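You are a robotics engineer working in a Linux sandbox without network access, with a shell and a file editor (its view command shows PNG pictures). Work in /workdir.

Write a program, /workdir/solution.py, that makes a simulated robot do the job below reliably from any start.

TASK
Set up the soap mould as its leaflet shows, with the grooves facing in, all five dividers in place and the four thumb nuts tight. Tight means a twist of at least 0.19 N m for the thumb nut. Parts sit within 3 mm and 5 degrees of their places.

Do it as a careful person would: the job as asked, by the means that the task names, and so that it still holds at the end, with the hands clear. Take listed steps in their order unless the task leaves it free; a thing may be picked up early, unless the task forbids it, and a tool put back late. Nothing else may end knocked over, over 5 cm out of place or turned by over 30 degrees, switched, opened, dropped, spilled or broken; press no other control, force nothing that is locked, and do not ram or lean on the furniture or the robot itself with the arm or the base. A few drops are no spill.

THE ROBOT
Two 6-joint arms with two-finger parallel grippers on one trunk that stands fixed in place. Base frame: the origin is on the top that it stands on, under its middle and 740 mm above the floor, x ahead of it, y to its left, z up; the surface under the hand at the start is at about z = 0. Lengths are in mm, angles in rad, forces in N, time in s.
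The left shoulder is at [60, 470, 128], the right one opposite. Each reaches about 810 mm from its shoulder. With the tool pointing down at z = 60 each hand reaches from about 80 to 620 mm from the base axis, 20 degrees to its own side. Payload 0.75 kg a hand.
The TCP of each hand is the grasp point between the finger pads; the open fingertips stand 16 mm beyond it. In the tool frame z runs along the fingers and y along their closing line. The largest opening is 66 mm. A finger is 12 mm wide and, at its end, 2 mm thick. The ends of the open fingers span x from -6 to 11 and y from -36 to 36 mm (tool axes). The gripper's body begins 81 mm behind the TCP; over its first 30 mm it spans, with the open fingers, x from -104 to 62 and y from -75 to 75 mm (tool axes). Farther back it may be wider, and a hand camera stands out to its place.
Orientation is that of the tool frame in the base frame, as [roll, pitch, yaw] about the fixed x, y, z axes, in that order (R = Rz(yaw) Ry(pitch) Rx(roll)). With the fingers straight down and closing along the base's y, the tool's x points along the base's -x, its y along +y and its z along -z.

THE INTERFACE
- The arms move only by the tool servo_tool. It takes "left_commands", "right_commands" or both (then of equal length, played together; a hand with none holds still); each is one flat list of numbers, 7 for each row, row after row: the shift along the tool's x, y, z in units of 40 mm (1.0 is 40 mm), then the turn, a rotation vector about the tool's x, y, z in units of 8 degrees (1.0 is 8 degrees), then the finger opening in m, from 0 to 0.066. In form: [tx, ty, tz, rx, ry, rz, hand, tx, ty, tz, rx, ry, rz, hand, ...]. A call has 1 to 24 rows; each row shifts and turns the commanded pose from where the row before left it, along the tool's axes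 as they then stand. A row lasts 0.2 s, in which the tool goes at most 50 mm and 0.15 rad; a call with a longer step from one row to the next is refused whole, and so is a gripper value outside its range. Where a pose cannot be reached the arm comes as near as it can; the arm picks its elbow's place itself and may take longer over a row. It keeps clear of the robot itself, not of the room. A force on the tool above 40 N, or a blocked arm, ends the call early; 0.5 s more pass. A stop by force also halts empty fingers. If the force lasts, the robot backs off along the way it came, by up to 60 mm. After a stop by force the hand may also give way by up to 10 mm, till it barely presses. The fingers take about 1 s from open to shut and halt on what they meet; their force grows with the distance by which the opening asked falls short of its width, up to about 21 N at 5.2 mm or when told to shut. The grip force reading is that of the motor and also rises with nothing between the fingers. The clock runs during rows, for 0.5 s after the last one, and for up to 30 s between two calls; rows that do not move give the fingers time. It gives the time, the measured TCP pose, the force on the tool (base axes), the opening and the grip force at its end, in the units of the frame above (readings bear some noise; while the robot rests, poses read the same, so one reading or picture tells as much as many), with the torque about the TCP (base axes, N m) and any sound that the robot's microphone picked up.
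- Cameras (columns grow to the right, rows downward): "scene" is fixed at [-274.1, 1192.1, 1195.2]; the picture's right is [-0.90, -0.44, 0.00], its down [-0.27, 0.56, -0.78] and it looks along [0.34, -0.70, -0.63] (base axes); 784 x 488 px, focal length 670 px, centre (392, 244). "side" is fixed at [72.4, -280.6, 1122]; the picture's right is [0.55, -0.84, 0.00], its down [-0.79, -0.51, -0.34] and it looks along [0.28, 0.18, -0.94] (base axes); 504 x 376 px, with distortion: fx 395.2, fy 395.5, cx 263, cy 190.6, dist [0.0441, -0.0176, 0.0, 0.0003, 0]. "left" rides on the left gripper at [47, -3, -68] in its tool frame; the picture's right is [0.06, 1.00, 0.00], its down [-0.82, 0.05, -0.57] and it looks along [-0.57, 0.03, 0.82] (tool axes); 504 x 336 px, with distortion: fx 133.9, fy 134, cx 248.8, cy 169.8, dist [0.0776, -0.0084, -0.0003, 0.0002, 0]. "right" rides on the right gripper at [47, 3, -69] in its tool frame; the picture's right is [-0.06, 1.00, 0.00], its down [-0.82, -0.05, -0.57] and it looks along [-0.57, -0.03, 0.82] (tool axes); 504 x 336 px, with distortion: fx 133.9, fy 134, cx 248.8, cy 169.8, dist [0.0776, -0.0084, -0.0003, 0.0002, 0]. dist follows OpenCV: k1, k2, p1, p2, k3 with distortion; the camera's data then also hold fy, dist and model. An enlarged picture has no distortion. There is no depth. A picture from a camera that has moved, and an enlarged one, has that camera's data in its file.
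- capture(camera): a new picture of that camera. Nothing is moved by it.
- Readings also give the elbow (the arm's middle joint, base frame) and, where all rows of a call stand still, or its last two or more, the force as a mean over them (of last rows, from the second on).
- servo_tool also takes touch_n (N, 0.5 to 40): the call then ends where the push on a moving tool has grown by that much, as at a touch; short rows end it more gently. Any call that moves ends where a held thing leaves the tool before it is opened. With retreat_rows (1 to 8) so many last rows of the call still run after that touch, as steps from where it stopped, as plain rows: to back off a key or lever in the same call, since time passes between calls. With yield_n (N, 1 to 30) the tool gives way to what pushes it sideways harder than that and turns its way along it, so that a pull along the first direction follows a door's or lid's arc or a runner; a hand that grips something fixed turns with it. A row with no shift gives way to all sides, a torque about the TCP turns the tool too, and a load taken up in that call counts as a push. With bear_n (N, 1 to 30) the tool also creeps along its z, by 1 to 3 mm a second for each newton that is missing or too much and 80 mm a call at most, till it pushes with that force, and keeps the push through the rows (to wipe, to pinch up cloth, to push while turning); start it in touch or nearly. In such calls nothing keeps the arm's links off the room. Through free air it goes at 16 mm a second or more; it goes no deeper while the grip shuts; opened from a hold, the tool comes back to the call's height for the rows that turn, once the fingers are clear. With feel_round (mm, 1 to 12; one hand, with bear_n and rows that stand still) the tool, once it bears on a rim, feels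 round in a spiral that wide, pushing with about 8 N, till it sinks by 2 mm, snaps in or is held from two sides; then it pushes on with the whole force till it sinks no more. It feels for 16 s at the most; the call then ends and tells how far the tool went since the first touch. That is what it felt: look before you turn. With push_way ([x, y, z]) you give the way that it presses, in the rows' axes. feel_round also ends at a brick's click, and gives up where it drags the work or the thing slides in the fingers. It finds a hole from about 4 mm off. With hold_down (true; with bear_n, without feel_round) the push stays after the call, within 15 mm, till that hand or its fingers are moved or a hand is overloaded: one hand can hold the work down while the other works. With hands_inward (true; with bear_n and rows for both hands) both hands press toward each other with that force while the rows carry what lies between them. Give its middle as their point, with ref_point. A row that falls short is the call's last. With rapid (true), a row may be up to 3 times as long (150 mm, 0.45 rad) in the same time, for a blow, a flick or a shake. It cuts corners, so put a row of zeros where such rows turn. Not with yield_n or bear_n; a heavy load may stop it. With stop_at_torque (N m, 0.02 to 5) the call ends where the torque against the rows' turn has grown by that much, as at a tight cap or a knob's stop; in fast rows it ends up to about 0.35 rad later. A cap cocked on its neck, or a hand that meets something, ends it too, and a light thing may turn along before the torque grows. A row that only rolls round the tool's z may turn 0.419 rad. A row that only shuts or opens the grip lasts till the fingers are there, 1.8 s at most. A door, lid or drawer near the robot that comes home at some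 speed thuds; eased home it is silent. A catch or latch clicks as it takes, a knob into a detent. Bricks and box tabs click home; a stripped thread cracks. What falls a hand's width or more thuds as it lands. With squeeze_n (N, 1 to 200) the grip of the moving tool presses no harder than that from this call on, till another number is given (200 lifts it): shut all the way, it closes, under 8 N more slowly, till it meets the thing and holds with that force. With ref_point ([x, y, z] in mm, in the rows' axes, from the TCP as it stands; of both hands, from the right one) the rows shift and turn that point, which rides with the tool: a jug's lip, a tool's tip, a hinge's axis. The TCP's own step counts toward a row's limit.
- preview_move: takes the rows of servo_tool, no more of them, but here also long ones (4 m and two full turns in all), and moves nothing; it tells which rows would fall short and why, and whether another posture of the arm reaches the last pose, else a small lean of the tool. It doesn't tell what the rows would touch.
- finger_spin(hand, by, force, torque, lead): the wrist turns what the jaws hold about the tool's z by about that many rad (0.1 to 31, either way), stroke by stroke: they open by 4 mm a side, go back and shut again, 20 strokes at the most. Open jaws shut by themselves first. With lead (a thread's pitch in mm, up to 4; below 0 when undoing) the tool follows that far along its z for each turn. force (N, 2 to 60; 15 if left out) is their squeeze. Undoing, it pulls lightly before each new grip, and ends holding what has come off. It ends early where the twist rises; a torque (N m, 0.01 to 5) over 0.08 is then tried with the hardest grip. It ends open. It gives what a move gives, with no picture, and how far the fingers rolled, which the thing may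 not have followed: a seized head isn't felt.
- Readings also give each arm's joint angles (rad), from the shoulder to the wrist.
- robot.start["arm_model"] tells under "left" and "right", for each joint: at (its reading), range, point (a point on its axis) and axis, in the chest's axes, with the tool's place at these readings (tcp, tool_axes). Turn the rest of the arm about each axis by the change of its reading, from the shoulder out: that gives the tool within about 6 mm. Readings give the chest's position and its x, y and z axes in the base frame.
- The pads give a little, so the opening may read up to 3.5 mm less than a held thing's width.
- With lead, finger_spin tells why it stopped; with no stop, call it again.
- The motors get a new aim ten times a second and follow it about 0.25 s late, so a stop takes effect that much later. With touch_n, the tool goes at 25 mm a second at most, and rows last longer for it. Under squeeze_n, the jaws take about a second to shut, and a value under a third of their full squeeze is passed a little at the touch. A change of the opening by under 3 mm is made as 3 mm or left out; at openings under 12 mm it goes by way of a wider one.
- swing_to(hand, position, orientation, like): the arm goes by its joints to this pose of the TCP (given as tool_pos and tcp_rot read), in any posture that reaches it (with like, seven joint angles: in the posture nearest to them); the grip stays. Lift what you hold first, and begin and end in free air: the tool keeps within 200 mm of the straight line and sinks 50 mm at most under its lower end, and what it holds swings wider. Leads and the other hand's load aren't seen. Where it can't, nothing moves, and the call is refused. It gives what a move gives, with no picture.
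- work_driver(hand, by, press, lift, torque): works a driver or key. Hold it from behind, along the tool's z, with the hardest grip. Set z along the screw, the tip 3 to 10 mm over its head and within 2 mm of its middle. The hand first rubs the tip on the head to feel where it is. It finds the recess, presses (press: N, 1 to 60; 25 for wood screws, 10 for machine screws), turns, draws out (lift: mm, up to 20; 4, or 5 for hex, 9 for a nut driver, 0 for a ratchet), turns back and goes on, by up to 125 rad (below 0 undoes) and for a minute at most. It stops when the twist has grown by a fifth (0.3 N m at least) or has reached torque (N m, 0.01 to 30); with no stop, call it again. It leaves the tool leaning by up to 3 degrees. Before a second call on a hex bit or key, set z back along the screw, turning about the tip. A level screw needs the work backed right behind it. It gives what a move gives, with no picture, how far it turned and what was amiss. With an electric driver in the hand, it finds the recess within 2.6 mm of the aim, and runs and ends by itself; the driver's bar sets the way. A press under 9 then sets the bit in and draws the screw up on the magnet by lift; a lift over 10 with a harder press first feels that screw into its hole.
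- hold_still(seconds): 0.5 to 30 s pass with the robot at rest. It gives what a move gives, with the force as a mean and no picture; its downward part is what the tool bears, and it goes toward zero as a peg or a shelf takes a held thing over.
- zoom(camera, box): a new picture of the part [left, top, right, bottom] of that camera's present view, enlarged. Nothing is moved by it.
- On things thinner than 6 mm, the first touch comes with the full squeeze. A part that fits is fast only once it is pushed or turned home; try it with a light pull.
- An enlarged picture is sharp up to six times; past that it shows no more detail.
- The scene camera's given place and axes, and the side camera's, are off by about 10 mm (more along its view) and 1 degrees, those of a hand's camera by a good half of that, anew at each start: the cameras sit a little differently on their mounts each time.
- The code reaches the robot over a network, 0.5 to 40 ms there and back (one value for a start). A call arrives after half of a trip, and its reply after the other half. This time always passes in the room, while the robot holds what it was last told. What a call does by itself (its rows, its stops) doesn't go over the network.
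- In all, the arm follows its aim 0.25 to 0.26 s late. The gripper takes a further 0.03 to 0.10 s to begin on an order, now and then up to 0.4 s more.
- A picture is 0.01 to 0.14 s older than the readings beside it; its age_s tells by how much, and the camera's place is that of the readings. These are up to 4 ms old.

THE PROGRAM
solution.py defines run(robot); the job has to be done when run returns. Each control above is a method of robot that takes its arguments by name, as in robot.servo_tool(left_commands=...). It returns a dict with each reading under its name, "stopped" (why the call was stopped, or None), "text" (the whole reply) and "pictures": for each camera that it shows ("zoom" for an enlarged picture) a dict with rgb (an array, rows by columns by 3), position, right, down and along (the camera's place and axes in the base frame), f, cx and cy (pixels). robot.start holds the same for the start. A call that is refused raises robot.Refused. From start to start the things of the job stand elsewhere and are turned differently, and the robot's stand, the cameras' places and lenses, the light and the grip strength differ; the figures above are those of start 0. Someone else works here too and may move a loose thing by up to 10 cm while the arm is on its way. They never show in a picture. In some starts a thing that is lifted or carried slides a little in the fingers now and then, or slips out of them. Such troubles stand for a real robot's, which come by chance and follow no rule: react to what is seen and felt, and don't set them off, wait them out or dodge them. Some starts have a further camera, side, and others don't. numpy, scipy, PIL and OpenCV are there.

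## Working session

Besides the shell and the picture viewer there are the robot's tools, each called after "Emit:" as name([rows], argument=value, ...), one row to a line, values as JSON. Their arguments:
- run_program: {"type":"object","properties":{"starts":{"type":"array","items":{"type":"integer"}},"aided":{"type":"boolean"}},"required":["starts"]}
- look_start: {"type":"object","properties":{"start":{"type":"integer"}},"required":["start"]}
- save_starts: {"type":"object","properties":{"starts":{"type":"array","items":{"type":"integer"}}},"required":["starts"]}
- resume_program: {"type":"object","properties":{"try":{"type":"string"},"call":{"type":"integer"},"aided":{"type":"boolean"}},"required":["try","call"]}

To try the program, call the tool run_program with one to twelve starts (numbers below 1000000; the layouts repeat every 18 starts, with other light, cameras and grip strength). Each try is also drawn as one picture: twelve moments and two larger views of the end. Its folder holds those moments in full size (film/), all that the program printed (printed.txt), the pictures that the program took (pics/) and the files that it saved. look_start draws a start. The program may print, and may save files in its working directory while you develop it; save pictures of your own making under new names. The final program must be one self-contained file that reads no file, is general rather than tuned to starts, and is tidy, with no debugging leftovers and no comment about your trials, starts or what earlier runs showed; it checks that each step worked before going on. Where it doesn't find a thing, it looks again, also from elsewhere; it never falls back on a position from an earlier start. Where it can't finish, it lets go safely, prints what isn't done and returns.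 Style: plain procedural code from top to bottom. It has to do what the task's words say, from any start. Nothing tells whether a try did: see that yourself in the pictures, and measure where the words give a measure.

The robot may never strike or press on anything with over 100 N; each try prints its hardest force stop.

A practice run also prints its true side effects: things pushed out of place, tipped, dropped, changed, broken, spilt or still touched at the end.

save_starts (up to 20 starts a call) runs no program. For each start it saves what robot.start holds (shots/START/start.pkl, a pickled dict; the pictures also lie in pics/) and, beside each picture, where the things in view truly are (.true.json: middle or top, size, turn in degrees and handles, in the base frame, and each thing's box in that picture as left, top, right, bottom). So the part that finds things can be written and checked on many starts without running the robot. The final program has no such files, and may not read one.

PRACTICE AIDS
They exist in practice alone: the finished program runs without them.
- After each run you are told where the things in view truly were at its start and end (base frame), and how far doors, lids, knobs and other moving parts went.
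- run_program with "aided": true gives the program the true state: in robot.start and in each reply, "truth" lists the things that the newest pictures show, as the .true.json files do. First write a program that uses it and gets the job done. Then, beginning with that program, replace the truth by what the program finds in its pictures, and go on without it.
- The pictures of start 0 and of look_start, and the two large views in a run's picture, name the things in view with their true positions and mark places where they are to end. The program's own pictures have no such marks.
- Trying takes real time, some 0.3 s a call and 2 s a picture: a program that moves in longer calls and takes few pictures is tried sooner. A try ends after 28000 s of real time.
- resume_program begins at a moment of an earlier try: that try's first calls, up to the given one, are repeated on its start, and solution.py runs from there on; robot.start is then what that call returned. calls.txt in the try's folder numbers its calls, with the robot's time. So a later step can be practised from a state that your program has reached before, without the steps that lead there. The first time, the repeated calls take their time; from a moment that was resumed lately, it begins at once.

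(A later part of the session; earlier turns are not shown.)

```bash
cd /workdir; cat src/c_fit.py src/f_find.py
```

```text
# ---------------------------------------------------------------- fitting shapes to pictures
# Cameras and things hang on frames; a frame has a pose in its parent and a belief about it.

def new_frame(T, parent=None):
    return Record(T=T.copy(), parent=parent, mean=T.copy(), cov=np.eye(6))


def believe(frame, T, mm, degrees):
    """Expect the frame at T, give or take so much along and about its parent's axes."""
    axes = np.kron(np.eye(2), T[:3, :3])
    sigma = np.r_[np.broadcast_to(mm, 3), np.broadcast_to(degrees, 3) * DEG]
    frame.T, frame.mean, frame.cov = T.copy(), T.copy(), axes.T @ np.diag(sigma ** 2) @ axes
    return frame


def chain(frame):
    return [frame] + chain(frame.parent) if frame else []


def world(frame):
    return world(frame.parent) @ frame.T if frame else np.eye(4)


def new_thing(kind, T):
    return Record(kind=kind, shapes=SHAPES[kind], frame=new_frame(T), goal=None, shown=0, match=0)


def new_view(picture, frame, white, balls):
    """A picture with its camera's frame, and the balls (in that frame) that stand for the robot."""
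    rgb = cv2.GaussianBlur((picture["rgb"] / white).astype(np.float32), (0, 0), 0.7)
    return Record(frame=frame, rgb=rgb, grain=float(np.median(norm(rgb[::4, 2::4] - rgb[::4, :-2:4]))) / 2,
                  f=picture["f"], centre=np.array([picture["cx"], picture["cy"]]) - 0.5,
                  size=np.array(rgb.shape[1::-1]), balls=balls[norm(balls[:, :3]) > balls[:, 3] + 3])


def looks_like(rgb, colour):
    """How much each pixel looks like that material, from 0 to 1."""
    red, green, blue = np.moveaxis(np.log(rgb + 6), -1, 0)
    warm, deep, light = red - green, green - blue, (rgb[..., 0] + rgb[..., 1] + rgb[..., 2]) / 3
    hue, tint = warm / np.maximum(deep, 0.05), abs(warm + deep)
    if colour == "blue":
        return ramp(-warm - deep, 0.3, 0.55)
    if colour == "yellow":
        return ramp(deep, 0.45, 0.8) * ramp(hue, 0.48, 0.33)
    if colour == "wood":
        return ramp(deep, 0.15, 0.27) * ramp(hue, 0.2, 0.32) * ramp(hue, 0.95, 0.72) * ramp(light, 8, 25)
    if colour == "brown":
        return ramp(warm, 0.08, 0.18) * ramp(hue, 0.6, 0.85)
    if colour == "black":
        return ramp(light, 90, 45) * ramp(tint, 0.9, 0.5)
    return ramp(tint, 0.45, 0.25) * {"grey": ramp(light, 25, 45), "white": ramp(light, 50, 110), "steel": 0.8}[colour]


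def project(view, points):
    local = apply(inv(world(view.frame)), points)
    return local[..., :2] / np.maximum(local[..., 2:], 1e-3) * view.f + view.centre


def sample(image, uv):
    uv = uv.astype(np.float32)
    return cv2.remap(image, uv[..., 0], uv[..., 1], cv2.INTER_LINEAR)


def hidden(view, points, things):
    """Which points the robot or the things hide from the view."""
    C = world(view.frame)
    local = apply(inv(C), points)
    depth = unit(local) @ view.balls[:, :3].T
    inside = (view.balls[:, :3] ** 2).sum(1) - depth ** 2 < view.balls[:, 3] ** 2
    out = (inside & (depth > 0) & (depth < norm(local)[:, None])).any(1)
    for thing in things:
        back = inv(world(thing.frame))
        start = apply(back, C[:3, 3])
        ray = (apply(back, points) - start + 1e-9).T[:, None]
        low, high = (BOXES[thing.kind] + [[0.3], [-0.3]] - start).transpose(1, 2, 0)[..., None]
        near, far = np.minimum(low / ray, high / ray).max(0), np.maximum(low / ray, high / ray).min(0)
        out |= ((near < far) & (near < 1) & (far > 0)).any(0)
    return out


def outline(shape, eye):
    """All edge points of a shape for an eye in its own frame."""
    edges = [shape.edges]
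    for x, y, radius, z0, z1 in shape.shafts:
        towards = (eye - (x, y, 0)) * (1, 1, 0)
        sine = min(radius / norm(towards), 0.99)
        z = np.arange(z0 + 0.8, z1 - 0.5, 0.5)[:, None]
        for side in (-1, 1):
            out = sine * unit(towards) + side * np.sqrt(1 - sine ** 2) * np.cross(Z, unit(towards))
            rows = (x, y, 0) + radius * out + z * Z, Z, out + unit(towards) / 4, out - unit(towards) / 4
            edges.append(np.stack(np.broadcast_arrays(*rows), 1))
    return np.concatenate(edges)


def seen_edges(view, thing, shape, blockers):
    """The edge points of one of a thing's shapes that the view should show, 5 pixels apart."""
    T = world(thing.frame)
    eye = apply(inv(T), world(view.frame)[:3, 3])
    edges = outline(shape, eye)
    facing = np.einsum("nkj,nj->nk", edges[:, 2:], unit(eye - edges[:, 0]))
    points = apply(T, edges[:, 0])
    uv = project(view, points)
    along = project(view, points + 0.5 * edges[:, 1] @ T[:3, :3].T) - uv
    keep = np.flatnonzero((facing.max(1) > 0.03) & (uv > 3).all(1) & (uv < view.size - 4).all(1))
    keep = keep[np.diff(np.cumsum(norm(along[keep])) // 5, prepend=-1) > 0]
    keep = keep[~hidden(view, points[keep], blockers)]
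    points, uv = points[keep], uv[keep]
    normal = unit(along[keep])[:, ::-1] * (1, -1)
    outward = project(view, points + 0.1 * edges[keep, 2:].sum(1) @ T[:3, :3].T) - uv
    normal *= np.where((normal * outward).sum(1) < 0, -1, 1)[:, None]
    return Record(points=points, uv=uv, normal=normal, rim=facing[keep].min(1) < 0.03, colour=shape.colour)


def edge_slopes(view, thing, seen, free):
    """How far each edge point moves along its normal as the free frames move."""
    C = world(view.frame)
    local = apply(inv(C), seen.points)
    pull = np.c_[seen.normal, -(seen.normal * local[:, :2]).sum(1) / local[:, 2]] * view.f / local[:, 2:]
    pull = pull @ C[:3, :3].T
    columns = []
    for frame in free:
        sign = any(f is frame for f in chain(thing.frame)) - any(f is frame for f in chain(view.frame))
        W = world(frame)
        columns += [sign * pull @ W[:3, :3], sign * np.cross(seen.points - W[:3, 3], pull) @ W[:3, :3]]
    return np.hstack(columns)


def edge_candidates(view, seen, reach):
    """For each edge point the best picture edges along its normal: offsets and merits."""
    widest = int(reach.max()) + 3
    steps = np.arange(-widest, widest + 1)
    uv = seen.uv[:, None] + steps[:, None] * seen.normal[:, None]
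    side = 1.5 * seen.normal[:, None, ::-1] * (1, -1)
    left, middle, right = (sample(view.rgb, uv + k * side) for k in (-1, 0, 1))
    strip = (left + middle + right) / 3
    slope = np.gradient(strip, axis=1)
    across, along = norm(slope), norm(right - left) / 3
    merit = np.clip(across - 1.5 * along - view.grain, 0, None) / (across + 0.008 * strip.sum(-1) + 0.6)
    own = looks_like(strip, seen.colour)
    inner, outer = np.roll(own, 2, 1), np.roll(own, -2, 1)
    merit *= np.where(seen.rim[:, None], (0.1 + 0.9 * inner) * (1 - 0.5 * outer), 0.1 + 0.6 * np.minimum(inner, outer))
    if seen.colour in ("white", "black"):
        brighter_outside = slope.sum(-1) > 0
        merit *= np.where(seen.rim[:, None] & (brighter_outside == (seen.colour == "white")), 0.2, 1)
    before, after = np.roll(across, 1, 1), np.roll(across, -1, 1)
    merit *= (across > before) & (across >= after) & (abs(steps) <= reach[:, None])
    offset = steps + 0.5 * (after - before) / np.maximum(2 * across - before - after, 1e-9)
    best = np.argsort(-merit * np.exp(-(steps / reach[:, None]) ** 2), 1)[:, :5]
    return np.clip(np.take_along_axis(offset, best, 1), -widest, widest), np.take_along_axis(merit, best, 1)


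def solve_edges(slopes, offsets, merits, blur, weight, info, away, starts, widths):
    """Robust linear fit from several starts; returns the best step, its information and its support."""
    steps, rows = starts, slopes * np.sqrt(weight)[:, None]
    outer = (rows[:, :, None] * rows[:, None]).reshape(len(rows), -1)
    for width in widths:
        sigma = np.hypot(blur, width)
        miss = offsets - (steps @ slopes.T)[..., None]
        like = merits * np.exp(-0.5 * (miss / sigma[:, None]) ** 2)
        share = like / (like.sum(-1, keepdims=True) + 0.15) / sigma[:, None] ** 2
        H = (share.sum(-1) @ outer).reshape(-1, *info.shape) + info
        pull = ((share * miss).sum(-1) * weight) @ slopes - (steps + away) @ info
        steps = steps + np.linalg.solve(H, pull[..., None])[..., 0]
    miss = offsets - (steps @ slopes.T)[..., None]
    support = (merits * np.exp(-0.5 * (miss / (1.5 * blur[:, None])) ** 2)).max(-1)
    score = 3 * support @ weight - 0.5 * (((steps + away) @ info) * (steps + away)).sum(1)
    best = np.argmax(score)
    return steps[best], H[best], support[best]


def fit(views, things, free, blockers, tries=24, rounds=3):
    """Move the free frames till the things' edges lie on those in the views.

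    Leaves each free frame's uncertainty in .spread, and on each thing how many edge
    points were in view (.shown) and how well the pictures bore them out (.match).
    """
    info = np.zeros((6 * len(free),) * 2)
    for k, frame in enumerate(free):
        info[6 * k:6 * k + 6, 6 * k:6 * k + 6] = np.linalg.inv(frame.cov)
    cov = prior = np.linalg.inv(info)
    rng = np.random.default_rng(0)
    for n in range(rounds):
        found = []
        for view in views:
            for k, thing, shape in [(k, thing, shape) for k, thing in enumerate(things) for shape in thing.shapes]:
                seen = seen_edges(view, thing, shape, blockers)
                if len(seen.uv) >= 3:
                    slopes = edge_slopes(view, thing, seen, free)
                    sigma = np.sqrt(((slopes @ (cov + prior / 30 ** n)) * slopes).sum(1))
                    offsets, merits = edge_candidates(view, seen, np.clip(2.5 * sigma + 3, 3, 60))
                    blur = np.hypot(0.6, 0.15 * view.f / norm(seen.points - world(view.frame)[:3, 3]))
                    weight = np.full(len(blur), 0.4 / np.sqrt(1 + len(blur) / 80))
                    found.append((slopes, offsets, merits, blur, weight, np.minimum(sigma, 25), np.full(len(blur), k)))
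        if not found:
            support = owner = np.zeros(0)
            break
        slopes, offsets, merits, blur, weight, sigma, owner = map(np.concatenate, zip(*found))
        away = np.concatenate([to_vec(inv(frame.mean) @ frame.T) for frame in free])
        starts = rng.standard_normal((tries if n == 0 else 1, len(info))) @ np.linalg.cholesky(prior).T
        starts[0] = 0
        widths = [sigma * s for s in (0.6, 0.5, 0.4, 0.3, 0.2, 0.15, 0.1, 0.05, 0.02, 0, 0)]
        step, H, support = solve_edges(slopes, offsets, merits, blur, weight, info, away, starts, widths)
        cov = np.linalg.inv(H)
        for k, frame in enumerate(free):
            frame.T = frame.T @ from_vec(step[6 * k:6 * k + 6])
    for k, frame in enumerate(free):
        frame.spread = cov[6 * k:6 * k + 6, 6 * k:6 * k + 6]
    for k, thing in enumerate(things):
        thing.shown = int((owner == k).sum())
        thing.match = float(support[owner == k].sum() / max(thing.shown, 1))


# ---------------------------------------------------------------- finding things

CELL = 2.0      # mm for each pixel of a plan view


def plan_view(views, colour, area, z, blockers):
    """The area as the views show it from above at height z: that colour's share, and the edges by doubled angle."""
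    x, y = np.meshgrid(np.arange(area[0], area[1], CELL), np.arange(area[2], area[3], CELL))
    grid = np.stack([x, y, np.full_like(x, z)], -1)
    total = np.zeros((*x.shape, 4), np.float32)
    for view in views:
        uv = project(view, grid)
        inside = ((uv > 2) & (uv < view.size - 3)).all(-1)
        clear = inside[::4, ::4].copy()
        if clear.any():
            clear[clear] = ~hidden(view, grid[::4, ::4][clear], blockers)
            weight = inside * cv2.resize(cv2.erode(clear.astype(np.float32), None), x.shape[::-1])
            weight /= 1 + (norm(grid - world(view.frame)[:3, 3]) / view.f / CELL) ** 2
            rgb = sample(view.rgb, uv)
            gx, gy = (cv2.Sobel(rgb, cv2.CV_32F, *d, scale=1 / 8) for d in ((1, 0), (0, 1)))
            xx, yy, xy = (gx * gx).sum(-1), (gy * gy).sum(-1), (gx * gy).sum(-1)
            scale = weight / (xx + yy + (0.015 * rgb.sum(-1) + 2) ** 2)
            total += np.stack([weight * looks_like(rgb, colour), scale * (xx - yy), scale * 2 * xy, weight], -1)
    return total[..., :3] / (total[..., 3:] + 0.1)


def peaks(score, area, count, apart):
    found, score = [], score.copy()
    for _ in range(count):
        row, column = np.unravel_index(score.argmax(), score.shape)
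        found.append((score[row, column], area[0] + CELL * column, area[2] + CELL * row, (row, column)))
        cv2.circle(score, (int(column), int(row)), int(apart / CELL), 0, -1)
    return found


def find_rectangles(plan, area, length, width, count):
    """The likeliest places of a top face of this size in a plan view: score, x, y and yaw in degrees."""
    size, side = np.array(plan.shape[1::-1]), int(np.hypot(*plan.shape[:2]))
    long, wide = int(length / CELL / 2), max(round(width / CELL / 2), 1)
    best, yaws = np.zeros(plan.shape[:2], np.float32), np.zeros(plan.shape[:2])
    for yaw in np.arange(0, 180, 2.5):
        warp = cv2.getRotationMatrix2D(tuple(size / 2), yaw, 1)
        warp[:, 2] += (side - size) / 2
        colour, cos2, sin2 = cv2.split(cv2.warpAffine(plan, warp, (side, side)))
        edge = cos2 * np.float32(np.cos(2 * yaw * DEG)) + sin2 * np.float32(np.sin(2 * yaw * DEG))
        sides = cv2.blur(cv2.dilate(np.maximum(-edge, 0), np.ones((3, 1))), (2 * long + 1, 1))
        ends = cv2.blur(cv2.dilate(np.maximum(edge, 0), np.ones((1, 3))), (1, 2 * wide + 1)) + 0.1
        score = cv2.blur(colour, (2 * long - 1, 2 * wide - 1)) ** 2
        score *= np.sqrt(abs(np.roll(sides, wide, 0) * np.roll(sides, -wide, 0)))
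        score *= np.sqrt(np.sqrt(np.roll(ends, long, 1) * np.roll(ends, -long, 1)))
        score = cv2.warpAffine(score, warp, tuple(size), flags=cv2.WARP_INVERSE_MAP | cv2.INTER_LINEAR)
        yaws[score > best], best = yaw, np.maximum(best, score)
    return [(score, x, y, yaws[at]) for score, x, y, at in peaks(best, area, count, 12)]


def find_mould():
    """Find the base with the fixed cameras, and move everything into its frame."""
    views, area = [snap(camera) for camera in cell.cameras], (0, 700, -600, 600)
    given, trials = [camera.frame.T for camera in cell.cameras], []
    for _, x, y, yaw in find_rectangles(plan_view(views, "white", area, PLATE_TOP, []), area, 268, 190, 3):
        base = new_thing("base", level(x, y, 0, yaw - 90))
        believe(base.frame, base.frame.T, (10, 10, 0.1), (0.01, 0.01, 3))
        free = [believe(camera.frame, T, 12, 1) for camera, T in zip(cell.cameras, given)]
        fit(views, [base], free + [base.frame], [base], 60)
        trials.append((base.match, base.frame.T, [frame.T for frame in free]))
        print("mould", round(_, 2), x, y, yaw, round(base.match, 2), base.frame.T[:3, 3])  #D
    match, place, found = max(trials, key=lambda trial: trial[0])
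    if match < 0.2:
        return False
    for arm in cell.arms:
        arm.root = inv(place) @ arm.root
    note_reading(cell.reading)
    base, mat = new_thing("base", np.eye(4)), new_thing("mat", level(72, 0, 0))
    leaflet = new_thing("leaflet", pose((339, 0, 136), turn(31 * DEG * Y) @ turn(90 * DEG * Z)))
    cell.things = [base, mat, leaflet]
    for camera, view, T in zip(cell.cameras, views, found):
        believe(camera.frame, inv(place) @ T, 8, 0.5)
        balance_white(camera, view)
        views.append(snap_across(camera, 50 * Z, 330))
    free = [camera.frame for camera in cell.cameras]
    free += [believe(mat.frame, mat.frame.T, (15, 15, 0.3), (0.01, 0.01, 2)), believe(leaflet.frame, leaflet.frame.T, 5, 1.5)]
    fit(views, cell.things, free, cell.things, 8, 4)
    show("mould", None, views, cell.things)  #D
    return base.match > 0.2
```

```bash
cd /workdir; cat src/d_arm.py
```

```text
# ---------------------------------------------------------------- the arms

UPPER_ARM, FOREARM, HAND = np.array([60.0, 0, 300]), 300, 200
JOINT_LOW, JOINT_HIGH = np.array([(-2.0, -1.5, 0.3, -2.4, 0.2, -2.93), (2.0, 1.2, 2.9, 2.4, 2.15, 2.93)])
SPAN = 594                                        # farthest that the wrist is taken from the shoulder
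SAG = np.array([0, 20, 11, 0, 0, 0]) / 1000       # how far the joints hang below their command
PLAY = np.array([4.5, 12, 7.5, 2, 2, 6]) / 1000   # how far friction makes them trail it
PAD = np.array([3.0, 0, 13])                      # where the fingers touch, in the tool frame
# An arm's errors: the pose of its stand, the zeros of its joints, the give of two of them, and a
# small remainder at the tool that holds only near the present pose.
ARM_SPREAD = np.r_[[10] * 3, [0.012] * 3, [0.05] * 6, [0.008] * 2, [0.7] * 3, [0.0025] * 3]

cell = Record(robot=None, reading=None, arms=[], cameras=[], things=[])


def forward(q):
    upper = turn(q[0] * Z) @ turn(q[1] * Y)
    fore = upper @ turn(q[2] * Y)
    R = fore @ turn(q[3] * Z) @ turn(q[4] * Y) @ turn(q[5] * Z)
    return pose(upper @ UPPER_ARM + FOREARM * fore[:, 2] + HAND * R[:, 2], R)


def wrist_of(T):
    return T[..., :3, 3] - HAND * T[..., :3, 2]


def inverse(T):
    """Joint angles for one tool pose or an array of them, given from the shoulder."""
    wrist, upper, crook = wrist_of(T), norm(UPPER_ARM), np.arctan2(UPPER_ARM[0], UPPER_ARM[2])
    x, y, z = np.moveaxis(wrist, -1, 0)
    bend = np.arccos(np.clip((norm(wrist) ** 2 - upper ** 2 - FOREARM ** 2) / (2 * upper * FOREARM), -1, 1))
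    lift = np.arctan2(np.hypot(x, y), z) - np.arctan2(FOREARM * np.sin(bend), upper + FOREARM * np.cos(bend))
    heading = np.arctan2(y, x)
    fore = Rotation.from_euler("ZY", np.stack([heading, lift + bend], -1).reshape(-1, 2)).as_matrix()
    W = fore.transpose(0, 2, 1).reshape(T[..., :3, :3].shape) @ T[..., :3, :3]
    return np.stack([heading, lift - crook, bend + crook, np.arctan2(W[..., 1, 2], W[..., 0, 2]),
                     np.arccos(np.clip(W[..., 2, 2], -1, 1)), np.arctan2(W[..., 2, 1], -W[..., 2, 0])], -1)


def joint_errors(q, error):
    give = np.zeros_like(q)
    give[..., 1], give[..., 2] = np.sin(q[..., 1]) * error[12], np.sin(q[..., 1] + q[..., 2]) * error[13]
    return error[6:12] + give


def tool_at(arm, q, error):
    """Where the tool truly is at these joint readings."""
    return arm.root @ from_vec(error[:6]) @ forward(q + joint_errors(q, error)) @ from_vec(error[14:])


def joints_for(arm, T):
    """The joint readings at which the tool truly is at T."""
    q = inverse(inv(arm.root @ from_vec(arm.error[:6])) @ T @ inv(from_vec(arm.error[14:])))
    return q - joint_errors(q, arm.error)


def shoulder_of(arm):
    return apply(arm.root, arm.error[:3])


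def read_pose(reading, name):
    return pose(reading[name + "_tool_pos"], Rotation.from_euler("xyz", reading[name + "_tcp_rot"]).as_matrix())


def camera_pose(picture):
    axes = np.array([picture["right"], picture["down"], picture["along"]]).T
    return pose(picture["position"], Rotation.from_matrix(axes).as_matrix())


def new_arm(start, name):
    shoulder = np.add(start["arm_model"][name]["point"][1], start["chest position"])
    tool, picture = read_pose(start, name), start["pictures"][name]
    q = inverse(shifted(tool, -shoulder))
    arm = Record(name=name, shoulder=shoulder, root=pose(shoulder), q=q, sent=forward(q - SAG), way=np.zeros(6),
                 error=np.zeros(20), cov=np.diag(ARM_SPREAD ** 2), frame=new_frame(tool), opening=66, width=66,
                 load=None, parked=False)
    arm.camera = new_camera(name, picture, new_frame(inv(tool) @ camera_pose(picture), arm.frame))
    return arm


def new_camera(name, picture, frame):
    return Record(name=name, frame=frame, lens=picture, white=np.ones(3))


def note_reading(reading):
    cell.reading = reading
    for arm in cell.arms:
        q = inverse(shifted(read_pose(reading, arm.name), -arm.shoulder))
        moved = abs(q - arm.q).sum()
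        if moved > 0.001:
            fade = np.r_[np.ones(14), np.full(6, 0.9 * np.exp(-moved / 0.5))]
            arm.error, arm.cov = arm.error * fade, arm.cov * np.outer(fade, fade) + np.diag((1 - fade ** 2) * ARM_SPREAD ** 2)
        arm.q, arm.width = q, reading[arm.name + "_width"]
        arm.frame.T = tool_at(arm, q, arm.error)


def expect_tool(arm):
    """Set the belief about the tool's frame from the calibration; returns how its errors act on it."""
    T = arm.frame.T = arm.frame.mean = tool_at(arm, arm.q, arm.error)
    slopes = np.array([to_vec(inv(T) @ tool_at(arm, arm.q, arm.error + d)) for d in 1e-5 * np.eye(20)]).T / 1e-5
    arm.frame.cov = slopes @ arm.cov @ slopes.T
    return slopes


def learn(arm, slopes):
    """Take a fit of the tool's frame into the calibration."""
    frame = arm.frame
    gain = arm.cov @ slopes.T @ np.linalg.inv(frame.cov)
    step = gain @ to_vec(inv(frame.mean) @ frame.T)
    arm.error = arm.error + step
    arm.cov = arm.cov - gain @ (frame.cov - frame.spread) @ gain.T + np.diag((0.06 * step) ** 2)
    arm.error[14:] += to_vec(inv(tool_at(arm, arm.q, arm.error)) @ frame.T)


# ---------------------------------------------------------------- keeping clear
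# The robot is a set of balls (x, y, z, radius); the things are their boxes.

def finger_balls():
    balls = []
    for back in (1, 3, 5.5, 8.5, 12, 16, 21, 27, 34, 42, 51, 61, 72):
        wide = min(back, 62)
        radius, low, high = 1 + 0.18 * wide, -1.8 - 0.42 * wide, 8.5 + 0.3 * wide
        for x in np.linspace(low + radius, high - radius, 4):
            balls.append((x, 0.08 * wide + radius, 16 - back, radius))
    return np.array(balls)


FINGER = finger_balls()
BODY = np.array([(50, 0, -80, 16), (-82, 0, -106, 26), (-50, 0, -130, 25), (0, 0, -150, 42), (0, 0, -200, 40)]
                + [(x, y, -103, 22) for x in (-10, 10) for y in (-56, -28, 0, 28, 56)], float)


def moved_balls(T, balls):
    return np.c_[apply(T, balls[:, :3]), balls[:, 3]]


def hand_balls(opening):
    finger = FINGER + (0, opening / 2, 0, 0)
    return np.vstack([finger, finger * (1, -1, 1, 1), BODY])


def link_balls(arm, T):
    q = inverse(inv(arm.root) @ T)
    elbow = apply(arm.root, turn(q[0] * Z) @ turn(q[1] * Y) @ UPPER_ARM)
    shoulder = shoulder_of(arm)
    points = np.vstack([np.linspace(wrist_of(T), elbow, 8), np.linspace(elbow, shoulder, 8), [shoulder - 70 * Z]])
    return np.c_[points, [32] * 15 + [55, 90]]


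def robot_balls(arms):
    return np.vstack([balls for arm in arms for balls in
                      (moved_balls(arm.frame.T, hand_balls(arm.width)), link_balls(arm, arm.frame.T))])


def body_balls(kind):
    """Points along the edges of a part's boxes."""
    points = []
    for low, high in BOXES[kind]:
        grid = np.stack(np.meshgrid(*[np.linspace(a, b, int((b - a) / 12) + 2) for a, b in zip(low, high)]), -1).reshape(-1, 3)
        points += list(grid[(np.isclose(grid, low) | np.isclose(grid, high)).sum(1) >= 2])
    return np.c_[points, np.zeros(len(points))]


BULK = {kind: body_balls(kind) for kind in JOB}


def clearance(balls, things):
    """The least gap between the balls and the things or the table."""
    least = (balls[:, 2] - balls[:, 3]).min()
    for thing in things:
        local = apply(inv(world(thing.frame)), balls[:, :3])[:, None]
        beyond = np.maximum(BOXES[thing.kind][:, 0] - local, local - BOXES[thing.kind][:, 1])
        distance = norm(np.maximum(beyond, 0)) + np.minimum(beyond.max(-1), 0)
        least = min(least, (distance.min(1) - balls[:, 3]).min())
    return least


def others(thing):
    return [other for other in cell.things if other is not thing]


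def room_at(arm, T):
    """The clearance that the hand, its load and the forearm would have at T."""
    balls = [moved_balls(T, hand_balls(arm.opening if arm.load is None else arm.width)), link_balls(arm, T)[:6]]
    if arm.load:
        balls.append(moved_balls(T @ arm.load.frame.T, BULK[arm.load.kind]))
    return clearance(np.vstack(balls), others(arm.load))


# ---------------------------------------------------------------- moving

def send(arm, commands, **options):
    """Play rows through these commanded poses; tells whether they all ran."""
    rows = []
    for T in commands:
        distance, angle = gap(arm.sent, T)
        count, start = int(max(distance / 45, angle / 0.14)) + 1, arm.sent
        for k in range(count):
            next_pose = between(start, T, (k + 1) / count)
            step, arm.sent = to_vec(inv(arm.sent) @ next_pose), next_pose
            rows.append([*step[:3] / 40, *step[3:] / (8 * DEG), arm.opening / 1000])
    arm.parked = False
    for k in range(0, len(rows), 24):
        flat = [float(value) for row in rows[k:k + 24] for value in row]
        note_reading(cell.robot.servo_tool(**{arm.name + "_commands": flat}, **options))
        if cell.reading["stopped"]:
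            print("   STOPPED", cell.reading["stopped"])  #D
            resync(arm)
            return False
    return True


def resync(arm):
    """Infer the commanded pose from the readings of an arm that came to rest in free air."""
    arm.sent = forward(arm.q + arm.way * PLAY - SAG)


def drive(arm, path, **options):
    """Take the tool along true poses, leading each joint by its friction."""
    commands, last = [], arm.q
    for q in joints_for(arm, np.array(path)):
        arm.way, last = np.where(abs(q - last) > 0.0008, np.sign(q - last), arm.way), np.where(abs(q - last) > 0.0008, q, last)
        commands.append(forward(q + arm.way * PLAY - SAG))
    return send(arm, commands + commands[-1:], **options)


def settle(arm, T, within=0.6):
    """Bring the tool to T from a little above, till the readings agree."""
    for _ in range(5):
        q = joints_for(arm, T)
        arm.way = np.sign(joints_for(arm, shifted(T, -10 * Z)) - q + 0.0005)
        before, at = forward(q - arm.way * (PLAY + 0.004) - SAG), forward(q + arm.way * PLAY - SAG)
        send(arm, [before, before, at, at])
        resync(arm)
        print("      settle", (arm.frame.T[:3, 3] - T[:3, 3]).round(1), round(gap(arm.frame.T, T)[1] / DEG, 2))  #D
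        if near_enough(arm.frame.T, T, within):
            break


def near_enough(A, B, within):
    return norm((A[:3, 3] - B[:3, 3]) * (1, 1, 0.4)) <= within and gap(A, B)[1] <= within / 100


def in_reach(arm, T):
    """T, drawn in toward the shoulder as far as is needed to reach it."""
    wrist = wrist_of(T) - shoulder_of(arm)
    excess = norm(wrist[:2]) - np.sqrt(max((SPAN + 4) ** 2 - wrist[2] ** 2, 0))
    return shifted(T, -max(excess, 0) * unit(wrist * (1, 1, 0)))


def sweep(arm, A, B, step):
    """Poses on the straight line from A to B, spinning the way round that the wrist allows."""
    R, joints = B[:3, :3] @ A[:3, :3].T, joints_for(arm, B) - joints_for(arm, A)
    spin = np.arctan2(R[1, 0] - R[0, 1], R[0, 0] + R[1, 1])
    spin += 2 * np.pi * np.round((joints[0] - joints[5] - spin) / (2 * np.pi))
    swing = rotvec(turn(-spin * Z) @ R)
    count = int(max(gap(A, B)[0] / step, (abs(spin) + norm(swing)) / 0.11)) + 1
    return [pose(A[:3, 3] + s * (B[:3, 3] - A[:3, 3]), turn(s * spin * Z) @ turn(s * swing) @ A[:3, :3])
            for s in np.arange(1, count + 1) / count]


def move(arm, T, step=12, within=None):
    """A straight move through free air."""
    done = drive(arm, sweep(arm, arm.frame.T, T, step))
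    resync(arm)
    if done and within and not near_enough(arm.frame.T, T, within):
        settle(arm, T, within)
    return done


def travel(arm, T, within=None):
    """Go up, across as low as the things allow, and down to T."""
    A = arm.frame.T
    for height in max(A[2, 3], T[2, 3]) + np.arange(0, 200, 10):
        up, over = (in_reach(arm, shifted(P, (height - P[2, 3]) * Z)) for P in (A, T))
        across = [in_reach(arm, P) for P in sweep(arm, up, over, 26)]
        if all(room_at(arm, P) > 16 for P in [up] + across):
            break
    done = drive(arm, sweep(arm, A, up, 16) + across + [over] + sweep(arm, over, T, 12))
    resync(arm)
    if done and within:
        settle(arm, T, within)
    return done


def set_opening(arm, opening):
    if opening != arm.opening:
        arm.opening = opening
        send(arm, [arm.sent] * 3)


def park(arm):
    if not arm.parked:
        side = np.sign(arm.shoulder[1])
        arm.parked = travel(arm, arm.root @ pose((210, -30 * side, 80), DOWN))
```

```bash
cd /workdir; cat src/e_look.py src/z_dev.py x1.py dev.py
```

```text
# ---------------------------------------------------------------- looking

def snap(camera, centre=None, times=1):
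    """A view from the camera, enlarged about a point of the cell."""
    lens, back = camera.lens, inv(world(camera.frame))
    size = np.array(lens["rgb"].shape[1::-1])
    middle, half = size / 2, size / 2 / times
    if centre is not None:
        local = apply(back, centre)
        flat = local[:2] / max(local[2], 1)
        bulge = np.polyval([*lens.get("dist", (0, 0))[1::-1], 1], min(flat @ flat, 4))
        middle = np.clip((lens["cx"], lens["cy"]) + lens["f"] * flat * bulge, half, size - half)
    reply = cell.robot.zoom(camera=camera.name, box=[*map(float, middle - half), *map(float, middle + half)])
    return new_view(reply["pictures"]["zoom"], camera.frame, camera.white, moved_balls(back, robot_balls(cell.arms)))


def snap_across(camera, centre, width):
    """A view that shows about so many mm around a point."""
    span = camera.lens["rgb"].shape[0] / camera.lens["f"] * norm(centre - world(camera.frame)[:3, 3])
    return snap(camera, centre, np.clip(span / width, 1, 6))


def pinned(views):
    """These views, no longer riding on the hand that took them."""
    frame = new_frame(world(views[0].frame))
    for view in views:
        view.frame = frame
    return views


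def landmarks():
    return [thing for thing in cell.things if thing.kind == "base" or (thing.goal is not None and thing.kind != "nut")]


def balance_white(camera, view):
    plate = np.array([(x, y, PLATE_TOP) for x in range(-80, 81, 10) for y in range(-120, 121, 10)], float)
    uv = project(view, plate[~hidden(view, plate, [])])
    uv = uv[((uv > 1) & (uv < view.size - 2)).all(1)]
    if len(uv) > 40:
        white = np.median(sample(view.rgb, uv[None])[0], 0) * camera.white
        camera.white = white / white.mean()


def locate_hand(arm, views, marks, tries=8):
    """Fit the hand's pose to the fixed things in its views, and learn from that."""
    slopes = expect_tool(arm)
    fit(views, marks, [arm.frame], cell.things, tries)
    good = sum(thing.match * thing.shown for thing in marks) > max(0.2 * sum(thing.shown for thing in marks), 12)
    show("hand", arm, views, marks)  #D
    if good:
        learn(arm, slopes)
    else:
        arm.frame.T = arm.frame.mean
    return good


def finger_thing(arm, side):
    shape, tip = new_shape("black"), arm.width / 2
    add_line(shape, (8.5, side * (tip + 1.2), 15.4), (14.4, side * (tip + 15), -15), X, (-0.3, side, 0.6))
    add_line(shape, (-1.6, side * (tip - 0.1), 15.4), (-20.2, side * (tip + 5.1), -35), (0.4, -side, 0), -X)
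    add_line(shape, (6.5, side * (tip - 0.1), 15.4), (-1.6, side * (tip - 0.1), 15.4), (0, -side, -0.2), Z)
    return Record(shapes=[shape], frame=arm.frame)


def locate_camera_on_hand(arm):
    """Find how the camera sits on the hand, from the fingers' edges at two openings."""
    mount = believe(arm.camera.frame, arm.camera.frame.T, 5, 0.6)
    for opening in (66, 26, 66):
        set_opening(arm, opening)
        view, fingers = snap(arm.camera, apply(arm.frame.T, (0, 0, 0)), 2), [finger_thing(arm, side) for side in (-1, 1)]
        view.balls = view.balls[:0]
        fit([view], fingers, [mount], [], 40)
        print("mount", arm.name, to_vec(inv(mount.mean) @ mount.T) / np.r_[1, 1, 1, DEG, DEG, DEG], [round(f.match, 2) for f in fingers])  #D
        if min(finger.match for finger in fingers) > 0.25:
            mount.mean, mount.cov = mount.T, 2 * mount.spread
        mount.T = mount.mean


def hand_pose(x, y, z, facing, lean=0):
    """Fingers down, the camera looking toward `facing` and the fingers tipped that way by `lean` (degrees)."""
    return pose((x, y, z), turn(facing * DEG * Z) @ DOWN @ turn(-lean * DEG * Y))


def calibrate(arm):
    """Look at the base from several sides, to learn where the hand truly is."""
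    side, base = np.sign(arm.shoulder[1]), landmarks()
    for k, (x, y, z, facing, lean) in enumerate([(-20, 110, 190, -90, 0), (-60, 50, 170, 0, 10), (70, 110, 170, -160, 0),
                                                 (0, 20, 180, -100, -25), (110, 120, 160, -80, 20)]):
        travel(arm, in_reach(arm, hand_pose(x, side * y, z, side * facing, lean)))
        if k == 0:
            locate_camera_on_hand(arm)
        view = snap(arm.camera)
        if locate_hand(arm, [view], base, 60 if k < 2 else 16) and k == 0:
            balance_white(arm.camera, view)


def survey(arm):
    """Views from above of the arm's half of the mat."""
    side, views = np.sign(arm.shoulder[1]), []
    marks = landmarks() + [thing for thing in cell.things if thing.kind == "mat"]
    for x, y in ((140, 150), (150, 350), (-20, 350), (-20, 190)):
        travel(arm, in_reach(arm, hand_pose(x, side * y, 210, 0)))
        taken = [snap(arm.camera)] + [snap(arm.camera, apply(world(arm.camera.frame), (u, -60, 100)), 2) for u in (-80, 80)]
        locate_hand(arm, taken[:1], marks)
        views += pinned(taken)
    return views


def overview():
    """Views of the whole mat from the fixed cameras."""
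    return [snap_across(camera, np.array([70, y, 20.0]), 520) for camera in cell.cameras for y in (-330, 0, 330)]


# ---------------------------------------------------------------- dev
import pickle,os,time,sys
np.set_printoptions(precision=2,suppress=True,linewidth=170)
DEV=Record(calls=0,n=0,t0=time.time(),pics=True,truth=None)
def draw(view,things,blockers=None,k=1.0,balls=False):
    im=cv2.resize(np.clip(view.rgb*min(2,110/view.rgb.mean()),0,255).astype(np.uint8)[...,::-1],None,fx=k,fy=k,interpolation=cv2.INTER_CUBIC)
    for t in things:
        for sh in t.shapes:
            s=seen_edges(view,t,sh,blockers if blockers is not None else cell.things)
            for p,r in zip(s.uv,s.rim):
                cv2.circle(im,tuple(np.round(((p+.5)*k-.5)*16).astype(int)),9,(0,255,0) if r else (255,0,255),-1,cv2.LINE_AA,4)
    if balls:
        u,v=np.meshgrid(np.arange(0,view.size[0],6),np.arange(0,view.size[1],6));uv=np.c_[u.ravel(),v.ravel()]
        h=hidden(view,apply(world(view.frame),np.c_[(uv-view.centre)/view.f,np.ones(len(uv))]*3000),[])
        for p in uv[h]: cv2.circle(im,tuple((p*k).astype(int)),1,(0,0,255),-1)
    return im
def stack(ims,cols):
    h=max(i.shape[0] for i in ims);w=max(i.shape[1] for i in ims);rows=-(-len(ims)//cols);M=np.zeros((h*rows,w*cols,3),np.uint8)
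    for k,i in enumerate(ims):M[k//cols*h:k//cols*h+i.shape[0],k%cols*w:k%cols*w+i.shape[1]]=i
    return M
U=np.r_[1,1,1,DEG,DEG,DEG]
def show(tag,arm,views,things):
    DEV.n+=1
    txt=f"[{DEV.n} c{DEV.calls}] {tag} "+' '.join(f"{t.kind}:{t.match:.2f}/{t.shown}" for t in things if t.shown and (t.goal is None or t.match<.2))
    if arm: txt+=f" {arm.name} d{(to_vec(inv(arm.frame.mean)@arm.frame.T)/U).round(1)}"
    print(txt)
    if DEV.pics:
        os.makedirs('o',exist_ok=True)
        cv2.imwrite(f'o/{DEV.n:03d}.jpg',stack([draw(v,things,k=620/v.size[0]) for v in views[:6]],min(len(views),3) if len(views)!=4 else 2),[cv2.IMWRITE_JPEG_QUALITY,88])
class Counted:
    def __init__(s,robot): sys.stdout=open('log.txt','w',buffering=1);s.r=robot;s.start=robot.start;s.Refused=robot.Refused
    def __getattr__(s,n):
        f=getattr(s.r,n)
        def g(**k):
            r=f(**k);DEV.calls+=1
            if r.get('truth'): DEV.truth=r['truth']
            return r
        return g
def pack(views): return [Record(**{**vars(v),'rgb':v.rgb.astype(np.float16)}) for v in views]
def unpack(views): return [Record(**{**vars(v),'rgb':v.rgb.astype(np.float32)}) for v in views]
def checkpoint(name,**extra):
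    state={k:v for k,v in vars(cell).items() if k!='robot'}
    pickle.dump(dict(cell=state,calls=DEV.calls,n=DEV.n,**extra),open(f'ck_{name}.pkl','wb'));print('CHECKPOINT',name,'call',DEV.calls,'t',cell.reading['clock'],'real',round(time.time()-DEV.t0),'cpu',round(time.process_time()))
def restore(path,robot=None):
    d=pickle.load(open(path,'rb'));vars(cell).update(d['cell']);cell.robot=robot;DEV.calls=d['calls'];DEV.n=d['n']
    for t in cell.things:t.shapes=SHAPES[t.kind]
    return d
def run(robot):
    robot=Counted(robot);start=robot.start
    cell.robot,cell.things=robot,[]
    cell.arms=[new_arm(start,name) for name in("left","right")]
    cell.cameras=[new_camera(name,p,new_frame(camera_pose(p))) for name,p in start["pictures"].items() if name in("scene","side")]
    note_reading(start)
    for arm in cell.arms: park(arm)
    assert find_mould()
    views=overview()
    for arm in cell.arms:
        calibrate(arm);views+=survey(arm);park(arm);print(arm.error[:14]*np.r_[1,1,1,[1000]*11])
    checkpoint('survey',views=pack(views))
import glob,json
for _f in sorted(glob.glob('/workdir/src/*.py')): exec(compile(open(_f).read(),_f,'exec'))
NAME={'long mould wall':'long wall','short mould wall':'short wall','clamp bar':'bar','mould lid':'lid','thumb nut':'nut'}
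def truth(i):
    T={}
    for f in glob.glob(f'/workdir/shots/{i%18}/pics/*.true.json'):
        for t in json.load(open(f))['things']: T[(t['name'],tuple(t['centre']))]=t
    y0=[t['centre'][1] for t in T.values() if t['name']=='long divider'][0]+300
    return [(NAME.get(t['name'],t['name']),pose(np.array(t['centre'])-(313,y0,0),turn(Z*t['yaw']*DEG)),t['tilt']) for k,t in sorted(T.items())]
```

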